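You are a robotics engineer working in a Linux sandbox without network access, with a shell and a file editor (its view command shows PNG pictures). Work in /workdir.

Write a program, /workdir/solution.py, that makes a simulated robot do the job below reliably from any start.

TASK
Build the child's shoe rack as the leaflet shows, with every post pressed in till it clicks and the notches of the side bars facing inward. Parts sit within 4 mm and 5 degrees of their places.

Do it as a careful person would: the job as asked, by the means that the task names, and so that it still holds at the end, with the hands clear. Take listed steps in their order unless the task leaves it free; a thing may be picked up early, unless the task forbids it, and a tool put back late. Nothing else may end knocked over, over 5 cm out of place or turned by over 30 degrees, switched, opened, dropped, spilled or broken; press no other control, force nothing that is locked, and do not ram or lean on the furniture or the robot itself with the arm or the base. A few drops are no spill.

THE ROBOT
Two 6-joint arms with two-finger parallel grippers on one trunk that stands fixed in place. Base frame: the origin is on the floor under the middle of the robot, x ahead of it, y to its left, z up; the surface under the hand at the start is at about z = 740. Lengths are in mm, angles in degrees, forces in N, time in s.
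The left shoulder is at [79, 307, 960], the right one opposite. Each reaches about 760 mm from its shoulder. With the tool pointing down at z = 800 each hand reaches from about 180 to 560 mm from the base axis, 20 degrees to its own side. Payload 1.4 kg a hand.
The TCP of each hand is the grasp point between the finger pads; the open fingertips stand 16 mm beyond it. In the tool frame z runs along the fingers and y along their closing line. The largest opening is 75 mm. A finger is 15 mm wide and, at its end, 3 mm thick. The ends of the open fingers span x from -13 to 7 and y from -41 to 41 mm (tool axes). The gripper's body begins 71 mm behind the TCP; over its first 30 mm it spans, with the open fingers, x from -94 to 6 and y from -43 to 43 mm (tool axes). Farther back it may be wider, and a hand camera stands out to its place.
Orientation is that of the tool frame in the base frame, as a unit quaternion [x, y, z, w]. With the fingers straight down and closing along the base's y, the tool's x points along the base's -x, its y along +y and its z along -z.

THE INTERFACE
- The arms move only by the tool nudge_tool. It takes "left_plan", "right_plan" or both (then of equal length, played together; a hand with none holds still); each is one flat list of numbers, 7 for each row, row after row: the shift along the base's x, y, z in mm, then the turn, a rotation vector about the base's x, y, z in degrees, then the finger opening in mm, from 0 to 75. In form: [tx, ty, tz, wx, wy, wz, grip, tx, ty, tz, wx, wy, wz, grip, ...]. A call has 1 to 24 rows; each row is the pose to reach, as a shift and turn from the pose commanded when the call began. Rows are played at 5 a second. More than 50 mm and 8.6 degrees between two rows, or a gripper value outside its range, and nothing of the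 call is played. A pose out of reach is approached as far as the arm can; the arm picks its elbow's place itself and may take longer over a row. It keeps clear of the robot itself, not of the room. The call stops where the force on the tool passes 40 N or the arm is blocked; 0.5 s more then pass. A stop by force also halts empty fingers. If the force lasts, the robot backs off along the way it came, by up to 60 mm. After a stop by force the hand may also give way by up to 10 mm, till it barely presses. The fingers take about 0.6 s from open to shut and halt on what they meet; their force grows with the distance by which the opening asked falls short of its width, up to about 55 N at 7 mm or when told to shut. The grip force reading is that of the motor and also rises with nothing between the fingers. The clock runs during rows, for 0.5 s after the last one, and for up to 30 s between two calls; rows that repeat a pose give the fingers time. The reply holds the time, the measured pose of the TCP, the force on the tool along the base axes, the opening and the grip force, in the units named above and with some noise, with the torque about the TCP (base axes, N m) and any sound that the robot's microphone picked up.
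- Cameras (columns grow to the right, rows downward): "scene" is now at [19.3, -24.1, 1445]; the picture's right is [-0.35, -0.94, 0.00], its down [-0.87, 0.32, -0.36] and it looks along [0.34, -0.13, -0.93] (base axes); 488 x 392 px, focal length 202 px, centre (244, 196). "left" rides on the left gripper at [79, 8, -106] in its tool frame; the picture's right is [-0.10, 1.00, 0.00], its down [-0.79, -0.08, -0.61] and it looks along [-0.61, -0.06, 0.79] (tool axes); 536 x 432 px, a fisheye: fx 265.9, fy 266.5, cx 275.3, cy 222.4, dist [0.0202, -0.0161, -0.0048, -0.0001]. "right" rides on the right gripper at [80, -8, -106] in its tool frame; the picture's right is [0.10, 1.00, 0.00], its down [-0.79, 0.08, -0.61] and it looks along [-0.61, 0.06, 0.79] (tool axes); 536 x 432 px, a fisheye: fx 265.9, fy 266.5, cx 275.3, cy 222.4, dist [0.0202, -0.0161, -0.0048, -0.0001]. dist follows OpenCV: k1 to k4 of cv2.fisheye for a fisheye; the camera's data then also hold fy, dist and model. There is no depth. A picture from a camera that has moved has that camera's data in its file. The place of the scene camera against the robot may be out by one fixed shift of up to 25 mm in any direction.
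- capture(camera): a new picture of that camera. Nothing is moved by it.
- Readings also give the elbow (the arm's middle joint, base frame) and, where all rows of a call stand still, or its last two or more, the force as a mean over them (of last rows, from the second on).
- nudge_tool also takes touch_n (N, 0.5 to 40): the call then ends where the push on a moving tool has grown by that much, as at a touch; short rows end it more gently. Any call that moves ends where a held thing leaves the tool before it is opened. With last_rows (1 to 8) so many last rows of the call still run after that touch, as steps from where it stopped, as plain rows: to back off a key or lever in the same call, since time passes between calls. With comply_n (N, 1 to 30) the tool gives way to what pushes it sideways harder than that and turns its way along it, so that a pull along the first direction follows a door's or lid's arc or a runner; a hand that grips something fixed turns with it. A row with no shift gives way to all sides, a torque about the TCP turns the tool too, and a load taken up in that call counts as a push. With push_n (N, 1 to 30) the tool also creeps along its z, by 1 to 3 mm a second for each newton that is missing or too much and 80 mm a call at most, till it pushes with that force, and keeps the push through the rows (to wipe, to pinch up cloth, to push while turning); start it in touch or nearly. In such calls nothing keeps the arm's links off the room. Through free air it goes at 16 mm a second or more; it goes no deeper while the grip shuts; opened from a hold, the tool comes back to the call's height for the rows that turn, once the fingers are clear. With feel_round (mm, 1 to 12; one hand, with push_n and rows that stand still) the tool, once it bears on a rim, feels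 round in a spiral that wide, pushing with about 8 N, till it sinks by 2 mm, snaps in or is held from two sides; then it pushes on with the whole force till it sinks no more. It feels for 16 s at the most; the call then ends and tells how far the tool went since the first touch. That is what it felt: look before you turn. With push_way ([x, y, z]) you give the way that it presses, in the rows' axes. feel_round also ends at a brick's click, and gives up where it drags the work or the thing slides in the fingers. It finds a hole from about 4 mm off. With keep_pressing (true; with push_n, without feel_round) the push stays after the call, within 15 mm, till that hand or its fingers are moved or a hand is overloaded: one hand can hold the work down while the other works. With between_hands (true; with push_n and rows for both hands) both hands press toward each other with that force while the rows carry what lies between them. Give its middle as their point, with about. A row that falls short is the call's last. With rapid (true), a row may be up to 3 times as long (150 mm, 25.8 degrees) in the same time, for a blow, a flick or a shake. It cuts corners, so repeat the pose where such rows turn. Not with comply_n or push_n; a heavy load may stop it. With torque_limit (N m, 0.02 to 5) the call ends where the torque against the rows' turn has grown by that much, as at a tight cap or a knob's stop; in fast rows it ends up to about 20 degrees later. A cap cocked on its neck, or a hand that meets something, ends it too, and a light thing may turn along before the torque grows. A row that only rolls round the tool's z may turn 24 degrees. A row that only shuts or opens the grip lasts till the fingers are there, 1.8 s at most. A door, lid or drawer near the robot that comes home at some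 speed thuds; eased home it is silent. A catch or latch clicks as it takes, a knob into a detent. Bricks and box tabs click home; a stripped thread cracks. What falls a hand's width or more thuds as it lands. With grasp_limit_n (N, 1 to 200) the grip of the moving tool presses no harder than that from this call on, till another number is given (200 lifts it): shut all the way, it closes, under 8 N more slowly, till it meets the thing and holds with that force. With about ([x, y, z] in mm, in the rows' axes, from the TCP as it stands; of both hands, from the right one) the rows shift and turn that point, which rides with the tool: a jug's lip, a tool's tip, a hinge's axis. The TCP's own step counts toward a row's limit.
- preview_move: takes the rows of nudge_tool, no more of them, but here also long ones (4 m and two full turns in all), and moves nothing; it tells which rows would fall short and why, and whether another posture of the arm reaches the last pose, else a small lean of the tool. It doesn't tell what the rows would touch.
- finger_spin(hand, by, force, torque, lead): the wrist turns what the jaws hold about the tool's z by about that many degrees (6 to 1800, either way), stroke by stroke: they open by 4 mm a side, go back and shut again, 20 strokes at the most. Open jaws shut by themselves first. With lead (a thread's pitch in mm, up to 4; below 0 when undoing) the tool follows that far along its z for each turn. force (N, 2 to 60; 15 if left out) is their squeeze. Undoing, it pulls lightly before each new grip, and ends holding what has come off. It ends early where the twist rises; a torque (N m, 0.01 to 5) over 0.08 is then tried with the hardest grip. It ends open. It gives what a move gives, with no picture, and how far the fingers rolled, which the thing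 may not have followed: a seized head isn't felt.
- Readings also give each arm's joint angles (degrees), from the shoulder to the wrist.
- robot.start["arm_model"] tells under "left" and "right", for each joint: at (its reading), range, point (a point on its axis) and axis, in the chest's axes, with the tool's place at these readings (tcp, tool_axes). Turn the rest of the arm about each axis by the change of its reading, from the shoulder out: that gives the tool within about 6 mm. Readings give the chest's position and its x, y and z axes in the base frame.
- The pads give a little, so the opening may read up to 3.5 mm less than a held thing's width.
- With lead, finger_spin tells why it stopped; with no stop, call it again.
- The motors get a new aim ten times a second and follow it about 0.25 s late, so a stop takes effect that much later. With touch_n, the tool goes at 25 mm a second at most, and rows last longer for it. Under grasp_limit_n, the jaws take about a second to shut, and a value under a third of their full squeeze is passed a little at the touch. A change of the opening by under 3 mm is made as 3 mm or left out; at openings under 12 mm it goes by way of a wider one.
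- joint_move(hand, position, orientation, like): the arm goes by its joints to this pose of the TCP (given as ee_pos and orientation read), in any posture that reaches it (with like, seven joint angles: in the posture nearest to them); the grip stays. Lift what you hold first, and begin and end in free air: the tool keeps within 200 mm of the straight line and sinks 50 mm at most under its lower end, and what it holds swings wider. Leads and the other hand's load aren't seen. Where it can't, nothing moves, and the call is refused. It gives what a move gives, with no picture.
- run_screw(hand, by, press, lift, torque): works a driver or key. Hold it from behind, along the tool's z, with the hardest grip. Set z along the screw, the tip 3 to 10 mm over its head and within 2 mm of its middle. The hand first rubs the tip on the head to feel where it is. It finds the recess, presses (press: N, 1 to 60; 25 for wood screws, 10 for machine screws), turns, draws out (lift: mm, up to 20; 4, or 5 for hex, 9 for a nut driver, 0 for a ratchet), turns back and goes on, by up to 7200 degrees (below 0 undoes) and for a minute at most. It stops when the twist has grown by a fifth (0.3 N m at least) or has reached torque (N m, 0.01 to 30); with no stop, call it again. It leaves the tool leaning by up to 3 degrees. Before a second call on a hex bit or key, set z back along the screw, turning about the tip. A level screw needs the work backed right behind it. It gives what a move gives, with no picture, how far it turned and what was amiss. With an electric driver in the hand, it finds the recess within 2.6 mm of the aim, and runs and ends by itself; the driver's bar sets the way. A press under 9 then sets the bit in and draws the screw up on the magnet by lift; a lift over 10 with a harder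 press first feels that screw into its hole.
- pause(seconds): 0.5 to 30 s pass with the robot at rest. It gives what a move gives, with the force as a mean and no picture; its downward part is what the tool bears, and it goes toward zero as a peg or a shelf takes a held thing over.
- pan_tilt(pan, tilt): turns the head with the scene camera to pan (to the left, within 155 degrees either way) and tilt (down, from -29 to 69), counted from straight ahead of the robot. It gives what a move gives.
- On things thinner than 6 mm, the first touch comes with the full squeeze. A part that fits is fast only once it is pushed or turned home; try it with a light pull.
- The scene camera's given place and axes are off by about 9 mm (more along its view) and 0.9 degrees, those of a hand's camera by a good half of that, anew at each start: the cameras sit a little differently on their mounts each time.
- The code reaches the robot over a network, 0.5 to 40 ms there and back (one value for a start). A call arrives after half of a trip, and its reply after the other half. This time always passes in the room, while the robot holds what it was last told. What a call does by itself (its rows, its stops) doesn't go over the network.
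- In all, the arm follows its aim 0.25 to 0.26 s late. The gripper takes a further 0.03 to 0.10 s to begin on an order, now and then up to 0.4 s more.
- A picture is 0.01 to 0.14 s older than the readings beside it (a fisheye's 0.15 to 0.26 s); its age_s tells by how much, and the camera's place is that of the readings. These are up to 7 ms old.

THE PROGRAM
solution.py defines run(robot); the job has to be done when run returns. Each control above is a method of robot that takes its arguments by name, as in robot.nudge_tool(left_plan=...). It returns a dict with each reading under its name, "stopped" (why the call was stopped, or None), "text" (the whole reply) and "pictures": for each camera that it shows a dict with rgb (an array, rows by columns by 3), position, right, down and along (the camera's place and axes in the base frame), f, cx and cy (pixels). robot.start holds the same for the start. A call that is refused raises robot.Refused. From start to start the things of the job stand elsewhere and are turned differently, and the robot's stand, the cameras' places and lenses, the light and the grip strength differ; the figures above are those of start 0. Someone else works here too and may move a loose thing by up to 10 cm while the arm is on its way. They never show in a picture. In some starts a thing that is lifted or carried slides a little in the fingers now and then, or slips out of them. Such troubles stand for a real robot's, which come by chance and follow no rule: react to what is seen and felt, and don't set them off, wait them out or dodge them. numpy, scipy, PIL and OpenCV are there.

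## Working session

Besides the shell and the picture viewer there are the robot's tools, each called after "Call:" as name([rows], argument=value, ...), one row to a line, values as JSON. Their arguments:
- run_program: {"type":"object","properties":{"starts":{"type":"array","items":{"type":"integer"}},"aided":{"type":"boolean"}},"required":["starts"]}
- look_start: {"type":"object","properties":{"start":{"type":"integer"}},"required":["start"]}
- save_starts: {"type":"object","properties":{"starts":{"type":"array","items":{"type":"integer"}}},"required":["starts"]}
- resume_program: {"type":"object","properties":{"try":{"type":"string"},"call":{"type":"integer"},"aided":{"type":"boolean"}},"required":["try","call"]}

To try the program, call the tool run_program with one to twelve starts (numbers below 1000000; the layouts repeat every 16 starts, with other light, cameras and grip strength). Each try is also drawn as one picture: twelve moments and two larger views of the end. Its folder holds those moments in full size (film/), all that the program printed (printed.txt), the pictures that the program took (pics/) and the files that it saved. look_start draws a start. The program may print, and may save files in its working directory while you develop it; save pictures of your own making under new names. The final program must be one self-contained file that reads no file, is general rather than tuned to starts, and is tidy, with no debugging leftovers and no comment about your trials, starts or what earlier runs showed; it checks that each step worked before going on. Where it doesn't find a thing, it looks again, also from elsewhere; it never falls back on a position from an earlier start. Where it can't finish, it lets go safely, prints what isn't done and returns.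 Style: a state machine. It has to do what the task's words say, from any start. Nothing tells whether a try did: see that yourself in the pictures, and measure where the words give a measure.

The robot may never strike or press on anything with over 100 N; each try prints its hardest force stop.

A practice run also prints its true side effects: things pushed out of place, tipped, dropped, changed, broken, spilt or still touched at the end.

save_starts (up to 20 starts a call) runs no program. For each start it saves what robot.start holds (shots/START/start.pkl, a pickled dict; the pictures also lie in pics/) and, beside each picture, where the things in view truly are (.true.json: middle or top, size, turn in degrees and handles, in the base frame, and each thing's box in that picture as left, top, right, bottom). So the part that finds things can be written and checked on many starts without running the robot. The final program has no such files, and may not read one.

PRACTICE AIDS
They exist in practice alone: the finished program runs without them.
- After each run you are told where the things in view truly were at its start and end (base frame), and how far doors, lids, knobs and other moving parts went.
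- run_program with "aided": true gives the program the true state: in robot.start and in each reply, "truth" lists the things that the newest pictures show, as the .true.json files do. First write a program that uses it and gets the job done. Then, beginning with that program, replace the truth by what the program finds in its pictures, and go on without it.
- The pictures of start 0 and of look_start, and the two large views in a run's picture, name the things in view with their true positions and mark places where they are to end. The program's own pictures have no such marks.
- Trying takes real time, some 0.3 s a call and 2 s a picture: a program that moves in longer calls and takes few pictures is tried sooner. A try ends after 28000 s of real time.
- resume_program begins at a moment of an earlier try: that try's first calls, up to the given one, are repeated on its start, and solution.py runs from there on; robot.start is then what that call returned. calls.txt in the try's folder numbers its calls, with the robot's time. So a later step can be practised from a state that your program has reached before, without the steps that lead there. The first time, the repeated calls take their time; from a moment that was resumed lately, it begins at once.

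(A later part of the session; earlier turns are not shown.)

```bash
cd /workdir; cat dev/trace.py | head -120; cat dev/fake.py | head -120
```

```text
np.set_printoptions(precision=1, suppress=True, linewidth=200)
NAMES = {'rail holder': HOLDER, 'bottom shelf': SHELF, 'rack post': POST, 'rack rail': RAIL, 'middle side bar': MIDDLE_BAR, 'top side bar': TOP_BAR}
LOG = open('trace.txt', 'w', buffering=1)
def log(*a): print(*a, file=LOG)
TIMES = collections.Counter()
class Proxy:
    def __init__(s, robot): s.robot, s.start, s.Refused, s.n, s.last, s.truth = robot, robot.start, robot.Refused, 0, None, None
    def __getattr__(s, name):
        def call(**kw):
            s.n += 1; t0 = time.time()
            r = getattr(s.robot, name)(**kw); TIMES[name] += time.time() - t0; TIMES[name + ' n'] += 1
            if r.get('truth'): s.truth = r['truth']
            if name == 'capture': s.last = r
            elif name == 'preview_move':
                if 'every row' not in r['text']: log('      PREVIEW', r['text'])
            else:
                ex = [l for l in r['text'].split('\n') if not l.startswith(('left_', 'right_', 'chest', 'head', 't:', 'truth')) and 'joints allow' not in l]
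                h = next((h for h in HANDS if h + '_plan' in kw), None)
                if h: log('      #%d t=%.0f' % (s.n, r['t']), h, len(kw[h + '_plan']) // 7, 'rows', np.array(r[h + '_ee_pos']), 'F', np.array(r[h + '_contact_force']), 'w', r[h + '_grip_width'], ' | '.join(ex)[:400])
            return r
        return call
def overlay(sight, view, fits, s=1.5):
    b = sight.belief; img = cv2.resize((255 * (view.rgb / 255) ** .8)[:, :, ::-1].astype(np.uint8), None, fx=s, fy=s, interpolation=cv2.INTER_CUBIC)
    for t in b.known():
        X = inv(b.camera(view.name)) @ b.where(t); P, o = sight.outline(view, t.kind, X, sight.surroundings(view.name, [t]))
        for u in (view.pixels(apply(X, P)) + .5) * s - .5: cv2.circle(img, tuple(np.round(u * 16).astype(int)), 10, (255, 0, 255), -1, cv2.LINE_AA, 4)
        if t.kind in BARS:
            u = (view.pixels(apply(X, [[0, 0, 34], [22, 0, 34]])) * s).astype(int); cv2.line(img, tuple(u[0]), tuple(u[1]), (0, 255, 255), 1)
        if fits.get(t) and len(P):
            u = (view.pixels(apply(X, P.mean(0))) * s).astype(int); cv2.putText(img, '%d' % (100 * fits[t].share), tuple(u), 0, .45, (0, 255, 0), 1)
    return img
def truth_errors(job):
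    b, out = job.belief, []
    def mid(t): return apply(b.where(t), t.kind.shape.ball[:3] * (t.kind is not SHELF) + [0, 0, 13 * (t.kind is SHELF)])
    for t in [b.shelf] + ([job.move.part] if job.move else []) + ([b.things[2]] if job.seat.kind is RAIL else []):
        c = [np.array(x['centre']) for x in job.robot.truth or [] if NAMES.get(x['name']) is t.kind]
        if t.pose is not None and c: d = min((mid(t) - x for x in c), key=norm); out.append(f'{t.kind.name} {d}')
    return '; '.join(out)
FITS = {}
_follow, _look, _press, _hover = Sight.follow, Job.look, Arm.press, Job.hover
def follow(s, view, t):
    FITS[t] = f = _follow(s, view, t); return f
def look(s, hand):
    n = s.robot.n + 1; FITS.clear(); dump_obj(s, f'snaps/look{n:03d}.pkl'); t0 = time.process_time()
    v = _look(s, hand); b = s.belief
    log(f'    look #{n} {hand} {time.process_time() - t0:.1f}s known {len(b.known())}', ' '.join(f'{t.kind.name[:2]}{b.things.index(t)}:{f.share * 100:.0f}/{f.count}' for t, f in FITS.items() if f), '|', truth_errors(s))
    p = s.move and s.move.part
    if p and p.hand and s.move.action == 'fit': log('       misfit', s.misfit(p, b.shelf.pose @ s.seat.pose).ravel(), 'unsure %.2f' % s.unsure(p))
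    if s.robot.truth: pickle.dump(s.robot.truth, open(f'snaps/truth{n:03d}.pkl', 'wb'))
    if p and p.built and p is s.seat.part and p.kind in BARS: log('       seat misfit', s.misfit(p, b.shelf.pose @ s.seat.pose).ravel(), 'unsure z %.2f' % s.unsure(p, [2]))
    cv2.imwrite(f'over/{n:03d}.jpg', overlay(s.sight, v, FITS)); return v
def press(s, q, point, force): log('     press', force); _press(s, q, point, force)
def hover(s, place, *a):
    _hover(s, place, *a); log('       hovered', s.misfit(s.move.part, s.belief.shelf.pose @ place).ravel())
_vote, _height = Sight.vote_on_rail, Job.height
def vote(s, view, rail, place):
    r = _vote(s, view, rail, place); log('       vote', apply(inv(s.belief.shelf.pose), place[:3, 3]), '%.2f %.2f' % tuple(r)); return r
def height(s, *a):
    r = _height(s, *a); log('       height %.1f' % r); return r
Sight.vote_on_rail, Job.height = vote, height
Sight.follow, Job.look, Arm.press, Job.hover = follow, look, press, hover
def wrap(name, f):
    def state(s):
        m = s.move
        if name not in ('recover',) or True: dump_obj(s, f'snaps/state{s.robot.n:03d}_{name}.pkl')
        log(f'#{s.robot.n} {name}: {s.seat.name}', (m.hand, round(float(m.cost), 1), m.tool[:3, 3], m.tool[:3, 2]) if m and name in ('pick', 'fit', 'lay', 'hand_over', 'set_down') else '')
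        try: return f(s)
        except Trouble as t: log('  TROUBLE', t); raise
    setattr(Job, name, state)
for _n in STATES: wrap(_n, getattr(Job, _n))
def run(robot):
    os.makedirs('snaps', exist_ok=True); os.makedirs('over', exist_ok=True); robot = Proxy(robot); t0 = time.time()
    if RESUME:
        job = load_obj(RESUME, robot); name = os.path.basename(RESUME); robot.n = int(name[5:8])
        st = pickle.load(open('/workdir/shots/0/start.pkl', 'rb')); job.planner.fields = Planner(job.belief, job.room, job.sight, st).fields
        job.run(name[9:-4])
    else: Job(robot).run()
    print('calls', robot.n, 'real', round(time.time() - t0), {k: round(v) for k, v in TIMES.items()})
from common import *
import traceback
LAY=pickle.load(open('/workdir/dev/layouts.pkl','rb'))
class Fake:
    class Refused(Exception): pass
    def __init__(s,n):
        s.start=pickle.load(open(f'/workdir/shots/{n}/start.pkl','rb')); s.k={h:Kinematics(s.start,h) for h in HANDS}
        s.q={h:np.array(s.start[h+'_joint angles'])[JOINTS]*DEG for h in HANDS}; s.cmd={h:s.k[h].forward(s.q[h]) for h in HANDS}; s.w={h:75. for h in HANDS}; s.calls=s.pics=s.rows=0; s.pressing=False; s.worst=(99,); s.rng=np.random.default_rng(n)
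    def preview_move(s,**kw): return {'text':'every row is in reach'}
    def capture(s,camera): s.pics+=1; return {'pictures':s.start['pictures']}
    def nudge_tool(s,**kw):
        (k,plan),=kw.items(); h=k[:-5]; rows=np.reshape(plan,(-1,7)); s.calls+=1; s.rows+=len(rows); kin=s.k[h]; arm=s.job.arms[h]; last=s.cmd[h]; b=s.job.belief
        assert len(rows)<=24 and np.isfinite(rows).all()
        noise=s.rng.normal(0,.35,3)
        for r in rows:
            T=pose(expm(r[3:6]*DEG)@s.cmd[h][:3,:3],s.cmd[h][:3,3]+r[:3]+noise); d=between(last,T); last=T
            assert norm(d[:3])<50 and norm(d[3:])<8.6*DEG,d
            a=kin.inverse(T)
            if kin.margin(a)<-0.5 and (np.isnan(a).any() or np.minimum(a-kin.limits[:,0],kin.limits[:,1]-a).min()<0): print('   ROW OUT OF REACH',s.job.state,h,a/DEG); a=np.nan_to_num(a,nan=0)+np.isnan(a)*s.q[h]
            f=Arm.FRICTION+np.eye(6)[1]*.085*DEG*abs(kin.weight_torque(s.q[h])[1]); a=a-(arm.rest(s.q[h])-arm.middle-s.q[h])
            if not s.pressing: s.q[h]=np.clip(s.q[h],a-f,a+f)
            if s.job.room.low is not None and not s.pressing:
                m=s.job.move; ig=[m.part] if m and not m.part.hand==h else []
                c=s.job.room.clearance(h,s.q[h]+b.joint_error(h,s.q[h],arm.sides),s.w[h],None,ig)
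                if c<s.worst[0]: s.worst=(round(float(c)),s.job.state,s.job.seat.name,h)
        s.cmd[h]=last; g=rows[-1,6]
        if g>0: s.w[h]=g
        elif s.w[h]>26.5:
            p=s.job.move.part; y=np.abs(s.k[h].forward(s.q[h])[:3,1]@b.where(p)[:3,:3]); s.w[h]=(p.kind.width if p.kind.round or y[0]>y[2] else 25)-3
        return s.pause(0)
    def pause(s,seconds):
        r={'text':'','stopped':None}
        for h in HANDS:
            T=s.k[h].forward(s.q[h]); q=np.zeros(7); q[JOINTS]=s.q[h]/DEG
            r.update({h+'_joint angles':q,h+'_ee_pos':T[:3,3],h+'_orientation':Rotation.from_matrix(T[:3,:3]).as_quat(),h+'_grip_width':s.w[h]})
        return r
def run(n,flip=0,verbose=False,prepare=None):
    L=LAY[n]; rb=Fake(n); job=rb.job=Job(rb); b=job.belief; t0=time.time(); log=[]
    def discover(view,depths):
        if b.shelf.pose is None: b.put(b.shelf,L['shelf'],spread(1,.1))
        elif b.things[1].pose is None:
            for t,k in zip(b.things[1:3],('block','holder')):
                b.put(t,L[k],spread(1,.1)); kind,slots,d=STORES[t.kind]
                for p,x in zip(b.of(kind),slots[::-1]): b.put(p,t.pose@x,d,t)
            for p,x in zip(b.of(RAIL)[::-1],L['loose rails']): b.put(p,x,spread(1,.1))
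            for kind,k in((MIDDLE_BAR,'middle'),(TOP_BAR,'top')):
                for i,(p,x) in enumerate(zip(b.of(kind),L[k])): b.put(p,x@turn('z',180*(flip>>i&1)),spread(1,.1))
            if prepare: prepare(job)
    def follow(view,t):
        if t.kind is RAIL and (t.hand or t.built): return
        X=inv(b.camera(view.name))@b.where(t); P,o=job.sight.outline(view,t.kind,X,job.sight.surroundings(view.name,[t]))
        if len(P)<12: return
        uv,nn,mv=view.linearise(X,P,o); J=(nn[:,None]@mv)[:,0]; H=J.T@J*4*min(1,80/len(J)); H=np.linalg.inv(np.eye(6)+H@(spread([.9,.9,.3],.15) if t.kind is RAIL else spread(.2,.15)))@H
        b.observe_thing(view.name,t,Fit(X,H,np.zeros(6),1,len(P))); t.seen+=1
    vote=job.sight.vote_on_rail
    def vote_on_rail(v,*a):
        r=[.08*(x!=0) for x in vote(v,*a)]; log.append('v%d%d'%(r[0]>0,r[1]>0)); return r
    job.sight.vote_on_rail=vote_on_rail; job.sight.discover=discover; job.sight.follow=follow; job.sight.back_of_table=lambda v:L['wall'][[0,2]]; job.sight.find_fingers=lambda h,v:True
    for a in job.arms.values():
        def press(q,p,f,a=a): rb.pressing=True; Arm.press(a,q,p,f); a.clicks+=1
        def relax(q,a=a): Arm.relax(a,q); rb.pressing=False
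        a.press,a.relax=press,relax
    for name in 'survey choose review search pick carry hand_over set_down fit lay secure press check_bar check_rails recover finish'.split():
        def wrap(name=name,f=getattr(job,name)):
            job.state=name; t=time.time(); m=job.move
            if name in('pick','hand_over','set_down','fit','lay'): log.append((m.part.kind.name[0].upper() if name=='pick' else '')+name[0]+m.hand[0]+('%.0f'%m.cost if name in('pick','fit') else ''))
            r=f()
            if verbose: print('  ',job.seat.name,name,'%.1fs'%(time.time()-t),rb.calls,rb.pics,job.move and (job.move.hand,round(job.move.cost,1),job.move.tool[:3,3],job.move.tool[:3,2]))
            return r
        setattr(job,name,wrap)
    try: job.run()
    except Exception: traceback.print_exc()
    print(f'L{n}',f'{time.time()-t0:.0f}s calls',rb.calls,'pics',rb.pics,'rows',rb.rows,'worst',rb.worst,' '.join(log),flush=True)
    return job
if __name__=='__main__':
    for a in sys.argv[2:]: run(int(a),int(sys.argv[1][0]),'v' in sys.argv[1])
    import resource; print('MB',resource.getrusage(resource.RUSAGE_SELF).ru_maxrss//1024)
```

```bash
cd /workdir; sed -n '/^SOCKET_X\|^TABLE\|^STOREY\|^NOTCH\|^RAIL_MIDDLE\|^BAR_/p' src/*.py; sed -n '/def side_bar/,/^KIT/p' src/b_shapes.py | head -90; sed -n '/def venture/,/def rate/p' src/g_plan.py | head -60; grep -n "lay:" -A28 runs/034_start254/trace.txt | head -70 | cut -c1-200
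```

```text
TABLE = 740.0
SOCKET_X, SOCKET_Y, NOTCH_PITCH = 155.0, 72.0, 40.5
BAR_GRASPS = bar_grasps(38, [
BAR_GRASPS += bar_grasps(27, [(along, tilt, 0, 10, 3.5) for along in (-21, 0, 21) for tilt in (-15, 10)])
BAR_GRASPS += bar_grasps(44, [(along, tilt, roll, 10, 2) for roll in (-90, 90) for along, tilt in
BAR_MAKESHIFTS = [grasp for opening, rolls in ((32, (-20, -12, -6, 0, 6, 12, 20)), (39, (-102, -90, -78, 78, 90, 102)))
    def venture(self, troubles):
        """The more has gone wrong, the more the choice is varied, and the less spare room a hand is given."""
        self.whim, self.squeeze = 0.7 * min(troubles, 3) + 0.1 * troubles, np.clip(4 + 1.5 * troubles, 8, 15)

    def shun(self, move, cost):
        """Hand poses like those of a move that has failed cost more from now on."""
        self.shunned += [(m.hand, m.tool, cost) for m in (move, move.partner) if m]

    def rate(self, hand, T, opening, purpose, part):
```

```bash
cd /workdir; sed -n '/^TABLE/,/^KIT/p' src/b_shapes.py | head -110; ls runs | tail -30 | tr '\n' ' '; for d in runs/034_*; do grep -n " lay:" -A16 $d/trace.txt | grep -v "look\|misfit" | head -18 | cut -c1-170; break; done
```

```text
033_start220 033_start224 033_start227 033_start230 033_start233 033_start237 034_start240 034_start241 034_start242 034_start243 034_start244 034_start245 034_start246 034_start249 034_start251 034_start252 034_start253 034_start254 035_start300 035_start301 035_start302 035_start303 035_start304 035_start305 035_start306 035_start307 035_start308 035_start309 035_start310 035_start311 292:#269 lay: lower far rail ('right', 0.9, array([ 396.4, -117.4,  877.5]), array([ 0.3,  0. , -1. ]))
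293-      #271 t=397 left 19 rows [ 301.1  474.8 1019.9] F [-0.4 -0.7 -1.6] w 45.5 
294-      #273 t=400 right 11 rows [ 364.1 -265.6  947.3] F [-4.  -0.6 -1.7] w 10.7 
295-DROP rail carry [ 366.  -262.1  942.2]
296-      #274 t=400 right 2 rows [ 381.3 -230.1  948.6] F [-4.2 -1.  -0.9] w 22.9 
297-      #275 t=402 right 3 rows [ 382.3 -231.1  948.8] F [-4.  -0.9 -1.8] w 0.0 
298-  TROUBLE dropped on purpose
299-#275 recover: lower far rail 
300-  TROUBLE the rail has slipped out of the fingers
301-#275 recover: lower far rail 
302-      #276 t=403 right 2 rows [ 382.7 -231.   949. ] F [-4.  -1.  -1.4] w 36.0 
303-#276 choose: lower far rail 
304-#276 review: lower far rail 
305-      #278 t=406 right 14 rows [ 186.9  -77.1 1001.6] F [3.  3.  0.1] w 75.1 
307-#280 choose: lower far rail 
308-#280 search: lower far rail 
--
324:#296 lay: lower far rail ('right', 1.1, array([ 397.2, -119.2,  878.7]), array([-0. ,  0.3, -0.9]))
```

```bash
cd /workdir; grep -n "^TABLE" src/*.py; sed -n '1,262p' src/b_shapes.py | sed -n '/^def bar_\|^TABLE\|^SOCKET/,/^KIT/p' | head -100; sed -n '324,345p' runs/034_start240/trace.txt | cut -c1-170
```

```text
src/a_geometry.py:21:TABLE = 740.0
SOCKET_X, SOCKET_Y, NOTCH_PITCH = 155.0, 72.0, 40.5
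SOCKETS = [(x, y) for x in (-SOCKET_X, SOCKET_X) for y in (-SOCKET_Y, SOCKET_Y)]
POST_MIDDLE, STOREY, BAR_FOOT, RAIL_MIDDLE = 67.0, 122.0, 108.0, 134.0
GROOVES = np.arange(-100, 101, 40)
BEVEL, BAR_HEIGHT = 1.3, 25.3
LEAFLET_LEAN, LEAFLET_HEIGHT = 65.0, 260.0


class Kind:
    """A kind of thing: its shape and colour, its long axis, and the ways in which it can lie on the table.

    Its footprint is made of rectangles (x, y, half length, half breadth); its solid is a plainer shape to keep clear of.
    """

    def __init__(self, name, shape, colour, axis, rests, width=0.0, weight=0.0, footprint=None, solid=None):
        self.name, self.shape, self.colour, self.rests = name, shape, colour, rests
        self.width, self.weight = width, weight
        self.axis = np.eye(3)["xyz".index(axis)]
        self.round = isinstance(shape, Rod)
        size = shape.high - shape.low
        self.length, self.breadth = size @ self.axis, np.median(size)
        self.ends = shape.ball[:3] + np.outer([-0.5, 0.5], self.axis * (self.length - self.breadth))
        self.balls = np.array([np.r_[p, self.breadth / 2] for p in np.linspace(*self.ends, int(self.length / 16))])
        self.solid = solid or shape
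        self.footprint = np.array(footprint or [(0, 0, self.length / 2, self.breadth / 2)])


def bar_shape(capped):
    """A side bar along y; its notches open upward and toward +x."""
    cuts = [-61] + [y + d for y in (-NOTCH_PITCH, 0, NOTCH_PITCH) for d in (-7.25, 7.25)] + [61]
    boxes = [(-9.2, 9.2, -61, 61, 8.4, 19), (-9.2, -6, -61, 61, 19, 33.7)]
    boxes += [(-6, 9.2, y0, y1, 19, 33.7) for y0, y1 in zip(cuts[::2], cuts[1::2])]
    ends = (-SOCKET_Y, SOCKET_Y)
    if capped:
        return Shape(boxes, [(0, y, 0, 31.5, 12.5) for y in ends], [(0, y, 30, 12.9, 8.4) for y in ends], step=3)
    return Shape(boxes, [(0, y, 0, 40, 12.5) for y in ends], holes=[(0, y, 40, 11) for y in ends], step=3)


def shelf_shape():
    boxes = [(x - 9, x + 9, -62.5, 62.5, 4.5, 19.5) for x in (-SOCKET_X, SOCKET_X)]
    boxes += [(-150, 150, y - 11.5, y + 11.5, 11.5, 17.5) for y in np.arange(-1.5, 2) * 32.1]
    return Shape(boxes, [(x, y, 7, 26, 13) for x, y in SOCKETS], holes=[(x, y, 26, 11) for x, y in SOCKETS], step=7)


def holder_shape():
    boxes = [(x - 10, x + 10, -118, 118, 0, 12) for x in (-110, 110)] + [(-100, 100, -12, 12, 0, 7.4)]
    boxes += [(x - 10, x + 10, y - 2.9, y + 2.9, 12, 17.8) for x in (-110, 110) for y in np.r_[GROOVES - 9.6, GROOVES + 9.6]]
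    return Shape(boxes, step=7)


def bar_rests(height):
    lying = [at(0, 0, 12.5) @ turn("z", -90) @ turn("y", roll) @ at(0, 0, -height / 2) for roll in (90, -90)]
    return [turn("z", -90)] + lying


SHELF = Kind("shelf", shelf_shape(), "teal", "x", [np.eye(4)])
BLOCK = Kind("post block", Shape([(-46.3, 46.3, -100, 100, 0, 30)], step=6), "wood", "y", [turn("z", -90)])
HOLDER = Kind("rail holder", holder_shape(), "wood", "x", [np.eye(4)],
              footprint=[(-110, 0, 10, 118), (110, 0, 10, 118), (0, 0, 100, 12)],
              solid=Shape([(-120, -100, -118, 118, 0, 18), (100, 120, -118, 118, 0, 18), (-100, 100, -12, 12, 0, 7.4)]))
POST = Kind("post", Rod(8, 118), "black", "z", [at(0, 0, 8) @ turn("y", 90)], 16, 0.25)
RAIL = Kind("rail", Rod(6, 320), "silver", "z", [at(0, 0, 6) @ turn("y", 90)], 12, 0.6)
MIDDLE_BAR = Kind("middle bar", bar_shape(False), "teal", "y", bar_rests(40), 18.4, 0.4)
TOP_BAR = Kind("top bar", bar_shape(True), "orange", "y", bar_rests(38), 18.4, 0.4)
BARS = (MIDDLE_BAR, TOP_BAR)
FLIPS = [np.eye(4), turn("z", 180), at(0, 0, 42.1) @ turn("y", 180), at(0, 0, 42.1) @ turn("x", 180)]
KIT = [SHELF, BLOCK, HOLDER] + [POST] * 8 + [MIDDLE_BAR] * 2 + [TOP_BAR] * 2 + [RAIL] * 6
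#296 lay: lower far rail ('right', 1.1, array([ 397.2, -119.2,  878.7]), array([-0. ,  0.3, -0.9]))
      #298 t=441 right 24 rows [ 398.8 -171.9  977.6] F [0.2 0.4 1.8] w 10.7 
      #299 t=443 right 8 rows [ 401.9 -114.2  933.6] F [-1.4  2.   1.9] w 10.7 
    look #300 right 1.5s known 20 sh0:96/202 to13:99/98 to14:98/57 mi11:95/83 po1:66/35 po5:73/62 po7:63/43 po6:95/61 | shelf [-0.9  1.  -0.4]; rail [ 0.7  1.7 -0.5]
       misfit [ -3.3  -5.4 -46.3  -1.9  -4.9 -61.8] unsure 3.71
      #302 t=448 right 8 rows [ 400.8 -112.5  917.3] F [-0.3 -0.6  2. ] w 10.7 
       hovered [ -1.1  -0.4 -26.9  -1.8  -0.5 -26.1]
      #303 t=450 right 7 rows [ 400.2 -112.3  890. ] F [-0.7  0.6  2.4] w 10.7 
       height -0.8
      #304 t=451 right 5 rows [ 399.3 -121.2  891.2] F [5.3 3.3 0.4] w 10.7 
      #305 t=453 right 5 rows [ 399.  -119.5  880.9] F [0.6 0.5 2.2] w 10.7 
       height 1.2
      #306 t=454 right 5 rows [ 398.5 -118.1  882.6] F [-4.9 -2.9 -0.4] w 10.7 
#306 secure: lower far rail 
      #307 t=456 right 2 rows [ 398.8 -118.4  882.9] F [-0.1  0.5  0. ] w 29.9 
      #308 t=457 right 6 rows [ 397.7 -119.7  937.9] F [-0.4  0.  -2.5] w 29.9 
#308 choose: lower far rail 
#308 pick: lower middle rail ('right', 1.1, array([ 320.8, -397.2,  764.2]), array([-0., -0., -1.]))
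      #310 t=463 right 24 rows [ 320.2 -397.7  819.8] F [-0.1 -0.3  1.8] w 29.9 
      #311 t=464 right 2 rows [ 320.4 -398.5  819.4] F [ 0.4 -0.1  0.8] w 29.9 
    look #312 right 0.8s known 20 sh0:80/142 ra2:95/108 po4:98/60 po3:83/13 ra15:81/77 ra17:80/70 ra18:82/49 ra19:86/75 | shelf [-0.4  0.7 -0.4]; rail [-0.4  1.1  0.1]
      #314 t=468 right 9 rows [ 320.8 -398.   763.7] F [ 0.5 -0.9  2. ] w 29.9 
```

```bash
cd /workdir; cat > dev/x.py <<'EOF'
from ed import sub
sub('src/d_sight.py',
'''        elif fit and fit.count > (90 if thing.kind is SHELF else 25) and (fit.share < 0.35 or thing.misses):
            thing.misses += 1
''','''        elif fit and fit.count > (90 if thing.kind is SHELF else 25) and (fit.share < 0.35 or thing.misses):
            thing.misses += not (thing.kind.round and thing.seen and norm(fit.pose[:3, 3]) > 440)
''',
'''        A rail in the air or in its notches mirrors too much to be of use.
''','''        A rail in the air or in its notches mirrors too much to be of use, and a rod is easily missed from afar.
''',
'''        """The best fit of the thing, lying in any of its ways, near a place: score, fit, resting pose and its doubt."""
''','''        """The best fit of the thing, lying in any of its ways, near a place: score, fit, resting pose and its doubt.

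        That a bar lies on its side is only believed from near by, once it has been searched for.
        """
''',
'''        return max(fits, key=lambda f: f[0], default=(0,))
''','''        best = max(fits, key=lambda f: f[0], default=(0,))
        toppled = fits and kind in BARS and best[2][2, 2] < 0.7
        return (0,) if toppled and not (thing.searches and norm(best[1].pose[:3, 3]) < 400) else best
''',
'''                may_be_inverted = kind is MIDDLE_BAR and (thing.searches or T[2, 2] < 0.7)
                thing.odds = np.array([9.0, 9, 0, 0]) * (not may_be_inverted)
''','''                may_be_inverted = kind is MIDDLE_BAR and thing.searches
                thing.odds = np.array([9.0, 9, 0, 0]) * (not may_be_inverted)
''')
sub('src/h_job.py',
'self.tries = self.presses = self.relays = self.checks = self.troubles = 0','self.tries = self.presses = self.relays = self.checks = self.troubles = self.bumps = 0',
'''                self.seat.troubles += 1
                state = "finish" if self.seat.troubles > self.PATIENCE else "recover"
''','''                self.seat.troubles += 1
                self.seat.bumps += isinstance(trouble, Bump)
                state = "finish" if self.seat.troubles > self.PATIENCE or self.seat.bumps > 2 else "recover"
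''',
'''                return "search"
            raise Trouble(f"no hand can bring a {self.seat.kind.name} there")
        return "pick"
''','''                return "search"
            return "reconsider"
        return "pick"

    def reconsider(self):
        """A part that no hand can bring may have been mistaken; now and then it is looked for anew, first in its store."""
        strays = [part for part in self.loose(self.seat.kind) if not part.base]
        if strays and self.seat.troubles % 4 == 1:
            for part in strays:
                self.write_off(part)
            for store in self.belief.of(*STORES):
                if STORES[store.kind][0] is self.seat.kind:
                    self.look_over("left" if store.pose[1, 3] > 0 else "right", tuple(store.pose[:2, 3]))
        raise Trouble(f"no hand can bring a {self.seat.kind.name} there")
''',
'''        view = self.look_at(hand, points, 330, unlike=self.zones[zone])
''','''        view = self.look_at(hand, points, 330, unlike=self.zones.setdefault(zone, []))
''')
EOF
(cd dev && python x.py); sed -i 's/survey choose review search/survey choose reconsider review search/' mk.sh dev/fake.py
cat > dev/exp.py <<'EOF'
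# practice only: measures what touches tell about a rail
TRIALS = [(0, 0), (12, 0), (22, 0), (0, 0), (12, 5), (6, 0), (-5, 0)]
def lay(s):
    seat, arm, b, part = s.seat, s.arms[s.move.hand], s.belief, s.move.part
    if not TRIALS: raise KeyboardInterrupt
    e, dy = TRIALS.pop(0); lateral = int(s.robot.start['left_ee_pos'][0] * 10) % 2 if LAT is None else LAT
    lateral = (lateral + len(TRIALS) * 0) % 2
    place = shifted(seat.pose, [0, dy, 0])
    entry, height = place @ RAIL_ENTRY, seat.depth + 11
    s.come_over(entry)
    keep = part.pose.copy()
    part.pose = shifted(part.pose, -e * b.tool(arm.hand)[:3, :3].T @ b.shelf.pose[:3, 0])
    def tell(what):
        d = (inv(b.shelf.pose) @ b.where(part) - place)[:3, 3]
        tr = s.robot.truth; sh = np.array(next(x['centre'] for x in tr if x['name'] == 'bottom shelf'))
        goal = (b.shelf.pose @ seat.pose)[:3, 3]; R = b.shelf.pose[:3, :3]
        ra = min((np.array(x['centre']) for x in tr if x['name'] == 'rack rail'), key=lambda c: norm(c - goal), default=0 * goal)
        log('   EXP', (e, dy), what, 'believed', d, 'true', (ra - sh + 13 * UP) @ R - seat.pose[:3, 3], 'shelf', (sh - b.shelf.pose[:3, 3]) @ R - 13 * UP)
        return d[0]
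    s.hover(entry, height, 2.0)
    arm.glide(s.goal(entry, -0.5 * UP), -UP, height, 4.5); tell('entry')
    arm.shove(s.goal(entry, [-12, 0, 0])); tell('back ')
    arm.shove(s.goal(place, [-4, 0, -2])); x = tell('level')
    if lateral:
        arm.shove(s.goal(place, [-17, 0, -2])); x0 = tell('stop1')
        arm.shove(s.goal(place, [x0 + 19, 0, -2])); x1 = tell('stop2')
        arm.shove(s.goal(place, [(x0 + x1) / 2, 0, 1])); tell('mid  ')
    q = arm.q; arm.press(q, b.tool(arm.hand)[:3, 3], 6); tell('press')
    arm.relax(q); tell('relax')
    if not lateral:
        arm.shove(s.goal(place, [x + 9, 0, -2])); tell('fwd  ')
        arm.shove(s.goal(place, [x + 2, 0, 1])); tell('mid  ')
    s.look(arm.hand); tell('look ')
    part.pose = keep
    arm.withdraw(UP, HOVER + 25)
    s.move = s.way_back; b.unsettle(b.shelf, 2); seat.relays = 0
    return 'set_down'
LAT = None
Job.lay = lay; wrap('lay', lay)
_run = run
def run(robot):
    try: _run(robot)
    except KeyboardInterrupt: print('experiment over')
EOF
./mk.sh "" dev/exp.py; python - <<'EOF'
import pickle,glob
for d in sorted(glob.glob('/workdir/runs/034_*'))[:1]:
    import subprocess; print(subprocess.run(f'ls {d}; head -3 {d}/calls.txt',shell=True,capture_output=True,text=True).stdout[:600])
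for n in range(16):
    s=pickle.load(open(f'/workdir/shots/{n}/start.pkl','rb')); print(n,int(s['left_ee_pos'][0]*10)%2,end='; ')
EOF
cd dev; timeout 200 python t153.py 306 10 2>&1 | tail -12 | cut -c1-220
```

```text
calls.txt
film
film.png
over
pics
printed.txt
snaps
solution.py
trace.txt
1 0.3 s preview_move
2 2.4 s nudge_tool
3 2.4 s preview_move

0 1; 1 0; 2 1; 3 0; 4 0; 5 1; 6 1; 7 1; 8 0; 9 0; 10 1; 11 0; 12 0; 13 1; 14 1; 15 1; 010_left.png new [('post block', [448.0, 352.0, 740.0]), ('middle bar', [283.0, 490.0, 740.0])] lost [] missing ['rail holder', 'middle bar', 'top bar'] rails [(0, 0), (0, 0), (0, 0), (0, 0), (0, 0), (0, 0)]
015_left.png new [('middle bar', [238.0, 281.0, 740.0]), ('top bar', [235.0, 396.0, 740.0])] lost [] missing ['rail holder', 'top bar', 'rail'] rails [(0, 0), (0, 0), (0, 0), (0, 0), (0, 0), (0, 0)]
020_left.png new [] lost [] missing ['rail holder', 'top bar', 'rail'] rails [(0, 0), (0, 0), (0, 0), (0, 0), (0, 0), (0, 0)]
025_right.png new [('top bar', [206.0, 41.0, 740.0])] lost [] missing ['rail holder', 'rail', 'rail'] rails [(0, 0), (0, 0), (0, 0), (0, 0), (0, 0), (0, 0)]
029_right.png new [('rail holder', [299.0, -306.0, 740.0])] lost [] missing [] rails [(1, 0), (1, 0), (1, 0), (1, 0), (1, 0), (1, 0)]
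034_right.png new [] lost [] missing [] rails [(2, 0), (2, 0), (2, 0), (2, 0), (2, 0), (2, 0)]
040_left.png new [] lost [] missing [] rails [(2, 0), (2, 0), (2, 0), (2, 0), (2, 0), (2, 0)]
050_left.png new [] lost [] missing [] rails [(2, 0), (2, 0), (2, 0), (2, 0), (2, 0), (2, 0)]
055_right.png new [] lost [] missing [] rails [(2, 0), (2, 0), (2, 0), (2, 0), (2, 0), (2, 0)]
```

Call:
run_program(starts=[0,1,3,5], aided=true)

```text
start 0: the program ran to its end; ended at 801 s after 540 calls; force stops 0; side effects: sr rail5 is still touched; picture: runs/037_start0/film.png
truly, at the start (base frame, mm): bottom shelf middle [357.0, -115.0, 753.0], turned -89.0 degrees; middle side bar middle [251.0, 298.0, 760.0], turned -92.0 degrees; middle side bar middle [241.0, 139.0, 760.0], turned 96.0 degrees; rack rail middle [325.0, -359.0, 758.0], turned 0.0 degrees; rack rail middle [325.0, -399.0, 758.0], turned 0.0 degrees; rack rail middle [325.0, -439.0, 758.0], turned 0.0 degrees; top side bar middle [241.0, 203.0, 759.0], turned -85.0 degrees; top side bar middle [287.0, 86.0, 759.0], turned 88.0 degrees; rack rail middle [325.0, -479.0, 758.0], turned 0.0 degrees; rack rail middle [325.0, -519.0, 758.0], turned 0.0 degrees; rack rail middle [325.0, -559.0, 758.0], turned 0.0 degrees; rack post middle [415.0, 274.0, 807.0], turned -87.0 degrees; rack post middle [417.0, 224.0, 807.0], turned -87.0 degrees; rack post middle [420.0, 174.0, 807.0], turned -87.0 degrees; rack post middle [422.0, 124.0, 807.0], turned -87.0 degrees; rack post middle [465.0, 276.0, 807.0], turned -87.0 degrees
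truly, at the end (base frame, mm): bottom shelf middle [357.0, -117.0, 753.0], turned -89.0 degrees; middle side bar middle [354.0, 39.0, 868.0], turned -89.0 degrees; middle side bar middle [360.0, -272.0, 868.0], turned 91.0 degrees; rack rail middle [333.0, -355.0, 758.0], turned 0.0 degrees; rack rail middle [328.0, -395.0, 758.0], turned 0.0 degrees; rack rail middle [325.0, -435.0, 758.0], turned 0.0 degrees; top side bar middle [241.0, 203.0, 759.0], turned -85.0 degrees; top side bar middle [287.0, 86.0, 759.0], turned 88.0 degrees; rack rail middle [325.0, -474.0, 758.0], turned 0.0 degrees; rack rail middle [316.0, -514.0, 758.0], turned 0.0 degrees; rack rail middle [321.0, -553.0, 812.0], turned 0.0 degrees; rack post middle [282.0, 37.0, 807.0], turned 166.0 degrees; rack post middle [288.0, -273.0, 807.0], turned -28.0 degrees; rack post middle [432.0, -270.0, 807.0], turned -131.0 degrees; rack post middle [465.0, 276.0, 807.0], turned -87.0 degrees; rack post middle [467.0, 226.0, 807.0], turned -87.0 degrees
lower near left post, fit: the post and its seat are not seen well enough
right middle bar, fit: the robot would not follow the way
experiment over

start 1: the program ran to its end; ended at 750 s after 505 calls; force stops 0; side effects: sr rail4 is still touched; picture: runs/037_start1/film.png
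truly, at the start (base frame, mm): bottom shelf middle [392.0, 93.0, 753.0], turned -88.0 degrees; middle side bar middle [281.0, 538.0, 760.0], turned 18.0 degrees; middle side bar middle [299.0, 392.0, 760.0], turned 92.0 degrees; rack rail middle [371.0, -144.0, 758.0], turned -1.0 degrees; rack rail middle [370.0, -184.0, 758.0], turned -1.0 degrees; rack rail middle [369.0, -224.0, 758.0], turned -1.0 degrees; top side bar middle [379.0, 509.0, 759.0], turned 178.0 degrees; top side bar middle [320.0, 292.0, 759.0], turned 90.0 degrees; rack rail middle [369.0, -264.0, 758.0], turned -1.0 degrees; rack rail middle [368.0, -304.0, 758.0], turned -1.0 degrees; rack rail middle [368.0, -344.0, 758.0], turned -1.0 degrees; rack post middle [486.0, 472.0, 807.0], turned -102.0 degrees; rack post middle [475.0, 423.0, 807.0], turned -102.0 degrees; rack post middle [465.0, 374.0, 807.0], turned -102.0 degrees; rack post middle [454.0, 325.0, 807.0], turned -102.0 degrees; rack post middle [535.0, 461.0, 807.0], turned -102.0 degrees
truly, at the end (base frame, mm): bottom shelf middle [392.0, 93.0, 753.0], turned -88.0 degrees; middle side bar middle [388.0, 248.0, 868.0], turned -88.0 degrees; middle side bar middle [397.0, -62.0, 868.0], turned 92.0 degrees; rack rail middle [371.0, -145.0, 758.0], turned -1.0 degrees; rack rail middle [370.0, -184.0, 758.0], turned -1.0 degrees; rack rail middle [370.0, -224.0, 758.0], turned -1.0 degrees; top side bar middle [379.0, 509.0, 759.0], turned 178.0 degrees; top side bar middle [320.0, 292.0, 759.0], turned 90.0 degrees; rack rail middle [369.0, -265.0, 758.0], turned -1.0 degrees; rack rail middle [370.0, -304.0, 816.0], turned -1.0 degrees; rack rail middle [361.0, -344.0, 758.0], turned -1.0 degrees; rack post middle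 [486.0, 472.0, 807.0], turned -102.0 degrees; rack post middle [315.0, 246.0, 807.0], turned -103.0 degrees; rack post middle [469.0, -60.0, 807.0], turned -103.0 degrees; rack post middle [459.0, 250.0, 807.0], turned -88.0 degrees; rack post middle [535.0, 461.0, 807.0], turned -102.0 degrees
experiment over

start 3: the program ran to its end; ended at 726 s after 475 calls; force stops 0; side effects: sr rail1 is still touched; picture: runs/037_start3/film.png
truly, at the start (base frame, mm): bottom shelf middle [451.0, -72.0, 753.0], turned -100.0 degrees; middle side bar middle [449.0, 381.0, 760.0], turned 29.0 degrees; middle side bar middle [415.0, 200.0, 760.0], turned 97.0 degrees; rack rail middle [475.0, -308.0, 758.0], turned 0.0 degrees; rack rail middle [475.0, -348.0, 758.0], turned 0.0 degrees; rack rail middle [475.0, -388.0, 758.0], turned 0.0 degrees; top side bar middle [677.0, 175.0, 759.0], turned -10.0 degrees; top side bar middle [414.0, 143.0, 759.0], turned 88.0 degrees; rack rail middle [475.0, -428.0, 758.0], turned 0.0 degrees; rack rail middle [475.0, -468.0, 758.0], turned 0.0 degrees; rack rail middle [475.0, -508.0, 758.0], turned 0.0 degrees; rack post middle [559.0, 310.0, 807.0], turned -92.0 degrees; rack post middle [558.0, 260.0, 807.0], turned -92.0 degrees; rack post middle [556.0, 210.0, 807.0], turned -92.0 degrees; rack post middle [554.0, 160.0, 807.0], turned -92.0 degrees; rack post middle [609.0, 308.0, 807.0], turned -92.0 degrees
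truly, at the end (base frame, mm): bottom shelf middle [452.0, -72.0, 753.0], turned -100.0 degrees; middle side bar middle [480.0, 80.0, 868.0], turned -100.0 degrees; middle side bar middle [425.0, -226.0, 868.0], turned 80.0 degrees; rack rail middle [475.0, -308.0, 758.0], turned 0.0 degrees; rack rail middle [471.0, -348.0, 813.0], turned 0.0 degrees; rack rail middle [475.0, -388.0, 758.0], turned 0.0 degrees; top side bar middle [677.0, 175.0, 759.0], turned -10.0 degrees; top side bar middle [414.0, 143.0, 759.0], turned 88.0 degrees; rack rail middle [475.0, -428.0, 758.0], turned 0.0 degrees; rack rail middle [475.0, -468.0, 758.0], turned 0.0 degrees; rack rail middle [475.0, -508.0, 758.0], turned 0.0 degrees; rack post middle [550.0, 68.0, 807.0], turned -70.0 degrees; rack post middle [408.0, 93.0, 807.0], turned -69.0 degrees; rack post middle [354.0, -213.0, 807.0], turned -130.0 degrees; rack post middle [496.0, -238.0, 807.0], turned -38.0 degrees; rack post middle [609.0, 308.0, 807.0], turned -92.0 degrees
lower near right post: stopped in row 6 (left hand): the arm was blocked; the commanded pose is now the measured one
experiment over

start 5: the program ran to its end; ended at 822 s after 555 calls; force stops 1, the hardest at 40 N; side effects: sr rail4 is still touched; picture: runs/037_start5/film.png
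truly, at the start (base frame, mm): bottom shelf middle [317.0, -78.0, 753.0], turned -106.0 degrees; middle side bar middle [240.0, 380.0, 760.0], turned 159.0 degrees; middle side bar middle [246.0, 206.0, 760.0], turned 90.0 degrees; rack rail middle [325.0, -309.0, 758.0], turned 0.0 degrees; rack rail middle [325.0, -349.0, 758.0], turned 0.0 degrees; rack rail middle [325.0, -389.0, 758.0], turned 0.0 degrees; top side bar middle [271.0, 262.0, 759.0], turned -94.0 degrees; top side bar middle [261.0, 150.0, 759.0], turned -85.0 degrees; rack rail middle [325.0, -429.0, 758.0], turned 0.0 degrees; rack rail middle [325.0, -469.0, 758.0], turned 0.0 degrees; rack rail middle [325.0, -509.0, 758.0], turned 0.0 degrees; rack post middle [458.0, 329.0, 807.0], turned -104.0 degrees; rack post middle [445.0, 280.0, 807.0], turned -104.0 degrees; rack post middle [433.0, 232.0, 807.0], turned -104.0 degrees; rack post middle [421.0, 183.0, 807.0], turned -104.0 degrees; rack post middle [506.0, 317.0, 807.0], turned -104.0 degrees
truly, at the end (base frame, mm): bottom shelf middle [317.0, -78.0, 753.0], turned -106.0 degrees; middle side bar middle [274.0, -228.0, 868.0], turned 74.0 degrees; middle side bar middle [360.0, 71.0, 868.0], turned -106.0 degrees; rack rail middle [325.0, -309.0, 758.0], turned 0.0 degrees; rack rail middle [317.0, -359.0, 759.0], turned 5.0 degrees; rack rail middle [325.0, -389.0, 758.0], turned 0.0 degrees; top side bar middle [271.0, 262.0, 759.0], turned -94.0 degrees; top side bar middle [266.0, 375.0, 759.0], turned -147.0 degrees; rack rail middle [325.0, -429.0, 758.0], turned 0.0 degrees; rack rail middle [322.0, -470.0, 815.0], turned 0.0 degrees; rack rail middle [325.0, -509.0, 758.0], turned 0.0 degrees; rack post middle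 [458.0, 329.0, 807.0], turned -104.0 degrees; rack post middle [205.0, -207.0, 807.0], turned -16.0 degrees; rack post middle [291.0, 91.0, 807.0], turned -107.0 degrees; rack post middle [429.0, 51.0, 807.0], turned -166.0 degrees; rack post middle [506.0, 317.0, 807.0], turned -104.0 degrees
lower far rail, set_down: stopped in row 9 (right hand): the force on the tool passed its limit at 40 N (the readings are from after the stop); the commanded pose is now the measured one
experiment over
```

```bash
cd /workdir; for s in 0 5 1 3; do echo == $s; grep EXP runs/037_start$s/trace.txt | sed 's/   EXP //; s/believed/b/; s/  */ /g' | awk '{k=$1 $2 $3; if($3=="look") print; else {sub(/true.*/,""); print}}' | python -c "
import sys,re
row=[]
for l in sys.stdin:
    n=[float(x) for x in re.findall(r'-?\d+\.\d*',l)]
    w=l.split()[2]
    if w=='look': print(l.split(')')[0]+')',' '.join(row),'| true',n[3:6],'b',n[:3]); row=[]
    else: row.append('%s %.0f/%.1f'%(w[:5],n[0],n[2]))
"; done; grep EXP runs/037_start0/trace.txt | head -9 | cut -c1-150
```

```text
== 0
(0, 0) entry 6/11.4 back -4/9.1 level -3/0.9 stop1 -4/-0.4 stop2 1/1.0 mid -3/2.3 press -1/0.3 relax -3/0.3 | true [-2.4, 1.1, 0.2] b [-2.7, 0.3, 1.0]
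(12, 0) entry 5/11.5 back -6/10.1 level -2/2.9 stop1 -9/1.1 stop2 13/3.3 mid 4/3.5 press 4/-5.7 relax 3/-6.4 | true [24.6, 2.7, -4.9] b [3.4, 2.0, -5.4]
(22, 0) entry 6/10.7 back -5/9.7 level -1/3.1 stop1 -10/1.9 stop2 10/3.6 mid 3/3.1 press 4/-4.6 relax 2/-5.0 | true [25.7, 4.8, -4.9] b [2.1, 3.8, -4.2]
(0, 0) entry 7/10.8 back -1/8.8 level 0/1.0 stop1 -2/0.4 stop2 5/1.2 mid 1/2.7 press 1/0.3 relax -1/0.8 | true [-1.3, 1.2, 0.2] b [-0.4, 0.3, 0.8]
(12, 5) entry 6/10.9 back -1/10.9 level 2/0.1 stop1 -1/1.0 stop2 23/2.9 mid 15/3.2 press 16/-5.1 relax 14/-5.5 | true [27.8, 5.8, -4.9] b [14.2, 0.1, -4.9]
(6, 0) entry 6/11.3 back -3/11.0 level -2/0.5 stop1 -4/1.3 stop2 2/2.1 mid -2/3.5 press -1/0.5 relax -2/1.3 | true [-1.2, 2.2, 1.2] b [-2.2, 0.5, 1.2]
(-5, 0) entry 6/11.9 back 0/13.4 level 2/1.4 stop1 -0/3.2 stop2 7/1.3 mid 3/3.1 press 4/0.0 relax 3/0.1 | true [-0.1, 2.2, 0.2] b [3.0, 0.6, 0.2]
== 5
(0, 0) entry 6/12.6 back -3/12.8 level -2/1.9 stop1 -2/3.7 stop2 3/2.4 mid -1/4.0 press -1/0.1 relax -2/0.4 | true [-1.7, 1.1, 0.2] b [-1.4, 0.3, -0.1]
(12, 0) entry 6/11.6 back -4/10.2 level 0/7.4 stop1 -9/6.8 stop2 15/3.5 mid 7/3.9 press 11/-4.5 relax 9/-4.4 | true [20.5, 3.6, -3.7] b [9.0, 2.9, -4.7]
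(22, 0) entry 6/11.4 back -4/9.8 level -1/2.4 stop1 -4/-2.4 stop2 18/3.3 mid 14/2.2 press 17/-8.0 relax 16/-7.9 | true [30.6, 1.5, -9.7] b [16.2, 0.5, -7.8]
(0, 0) entry 9/14.7 back -0/12.2 level 1/10.7 stop1 -21/-1.9 stop2 -8/-3.4 mid -17/-0.6 press -20/-11.0 relax -21/-10.8 | true [-27.2, 2.7, -6.8] b [-20.2, 1.2, -11.3]
(12, 5) entry 6/12.3 back -0/12.3 level 2/3.9 stop1 0/1.1 stop2 24/4.3 mid 17/4.5 press 19/-2.6 relax 18/-1.7 | true [28.9, 7.3, -1.7] b [16.8, 1.7, -2.1]
(6, 0) entry 6/11.3 back -2/11.0 level -2/0.3 stop1 -4/2.7 stop2 2/2.1 mid -3/4.8 press -2/-0.3 relax -3/0.4 | true [-1.6, 1.2, 0.2] b [-3.8, 0.5, -0.5]
(-5, 0) entry 4/15.1 back -7/14.5 level -8/1.5 stop1 -19/2.2 stop2 -8/-0.3 mid -14/2.7 press -17/-3.8 relax -18/-3.5 | true [-28.2, 2.5, -2.8] b [-17.5, 2.5, -4.2]
== 1
(0, 0) entry 7/16.8 back -4/11.5 level -3/1.2 press -4/-1.9 relax -4/-0.5 fwd -0/0.9 mid -1/0.7 | true [2.7, -0.3, 1.1] b [-0.6, 0.3, 1.8]
(12, 0) entry 8/15.3 back -2/12.0 level 2/6.8 press -2/-11.2 relax -4/-11.6 fwd 11/-0.7 mid 6/0.3 | true [19.8, 3.6, 0.0] b [5.1, 2.5, 0.7]
(22, 0) entry 7/7.8 back -2/4.3 level 5/2.3 press -1/-23.2 relax -3/-22.9 fwd 13/-7.8 mid 10/-6.4 | true [32.8, 3.4, -7.0] b [9.3, 2.3, -5.6]
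(0, 0) entry 6/15.8 back -4/13.7 level -3/1.3 press -4/-1.8 relax -5/0.3 fwd 1/1.4 mid -0/1.5 | true [1.8, 0.7, 2.1] b [-0.5, 0.4, 2.2]
(12, 5) entry 6/10.3 back -4/11.7 level 2/8.4 press -0/-6.9 relax -2/-7.3 fwd 10/-0.9 mid 5/0.5 | true [22.9, 7.4, 1.0] b [4.9, 1.8, 1.2]
(6, 0) entry 7/12.4 back -6/10.4 level -5/0.6 press -3/-1.5 relax -4/0.5 fwd -4/-0.0 mid -5/0.5 | true [2.8, 0.6, 1.0] b [-6.2, 0.2, 1.1]
(-5, 0) entry 8/14.0 back 2/15.7 level 4/3.4 press 4/-1.1 relax 3/0.1 fwd 8/2.6 mid 7/2.0 | true [2.9, -0.4, 3.0] b [7.0, -0.3, 2.7]
== 3
(0, 0) entry 7/13.1 back -3/12.1 level -3/3.1 press -1/-0.6 relax -3/0.4 fwd 2/2.6 mid 1/2.2 | true [2.1, -0.7, 2.1] b [1.1, -0.6, 2.6]
(12, 0) entry 6/11.6 back -2/9.5 level -1/7.3 press 1/6.2 relax 0/8.2 fwd 11/6.9 mid 10/5.7 | true [20.1, -4.2, 6.1] b [9.3, -4.5, 6.2]
(22, 0) entry 5/9.0 back -4/12.3 level -1/8.1 press 1/-4.5 relax -0/-4.1 fwd 7/1.7 mid 3/1.8 | true [23.1, 1.5, 0.1] b [2.8, 0.9, 2.1]
(0, 0) entry 8/12.4 back -0/13.6 level 1/2.2 press 2/-0.8 relax 1/0.6 fwd 6/2.2 mid 5/1.4 | true [0.9, 0.2, 1.1] b [4.9, -0.3, 1.7]
(12, 5) entry 6/12.0 back 3/13.6 level 5/5.2 press 7/-5.7 relax 6/-5.8 fwd 14/1.4 mid 6/3.7 | true [14.5, 9.0, 2.1] b [5.1, 3.8, 3.7]
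(6, 0) entry 6/12.9 back -3/12.0 level -2/4.1 press -2/-0.5 relax -2/0.5 fwd 2/2.0 mid 1/1.6 | true [1.9, 0.4, 1.1] b [1.3, -0.6, 1.8]
(-5, 0) entry 6/13.6 back 3/14.3 level 3/4.5 press 5/-0.6 relax 4/0.3 fwd 9/2.4 mid 7/2.2 | true [0.2, -1.0, 2.1] b [6.7, -0.9, 2.5]
   EXP (0, 0) entry believed [ 6.   0.9 11.4] true [ 7.6  2.  10.2] shelf [-1.2 -0.8  0.7]
   EXP (0, 0) back  believed [-3.8  0.7  9.1] true [-2.4  2.2  9.2] shelf [-1.2 -0.8  0.7]
   EXP (0, 0) level believed [-3.1 -0.4  0.9] true [-1.4  1.1  0.2] shelf [-1.2 -0.8  0.7]
   EXP (0, 0) stop1 believed [-3.9 -0.7 -0.4] true [-2.4  1.1  0.2] shelf [-1.2 -0.8  0.7]
   EXP (0, 0) stop2 believed [1.2 0.1 1. ] true [1.6 1.1 0.2] shelf [-1.2 -0.8  0.7]
   EXP (0, 0) mid   believed [-3.1  0.5  2.3] true [-2.4  1.1  2.2] shelf [-1.2 -0.8  0.7]
   EXP (0, 0) press believed [-1.4  0.9  0.3] true [-2.4  1.1  0.2] shelf [-1.2 -0.8  0.7]
   EXP (0, 0) relax believed [-3.4 -0.3  0.3] true [-2.4  1.1  0.2] shelf [-1.2 -0.8  0.7]
   EXP (0, 0) look  believed [-2.7  0.3  1. ] true [-2.4  1.1  0.2] shelf [-1.1 -0.8  0.7]
```

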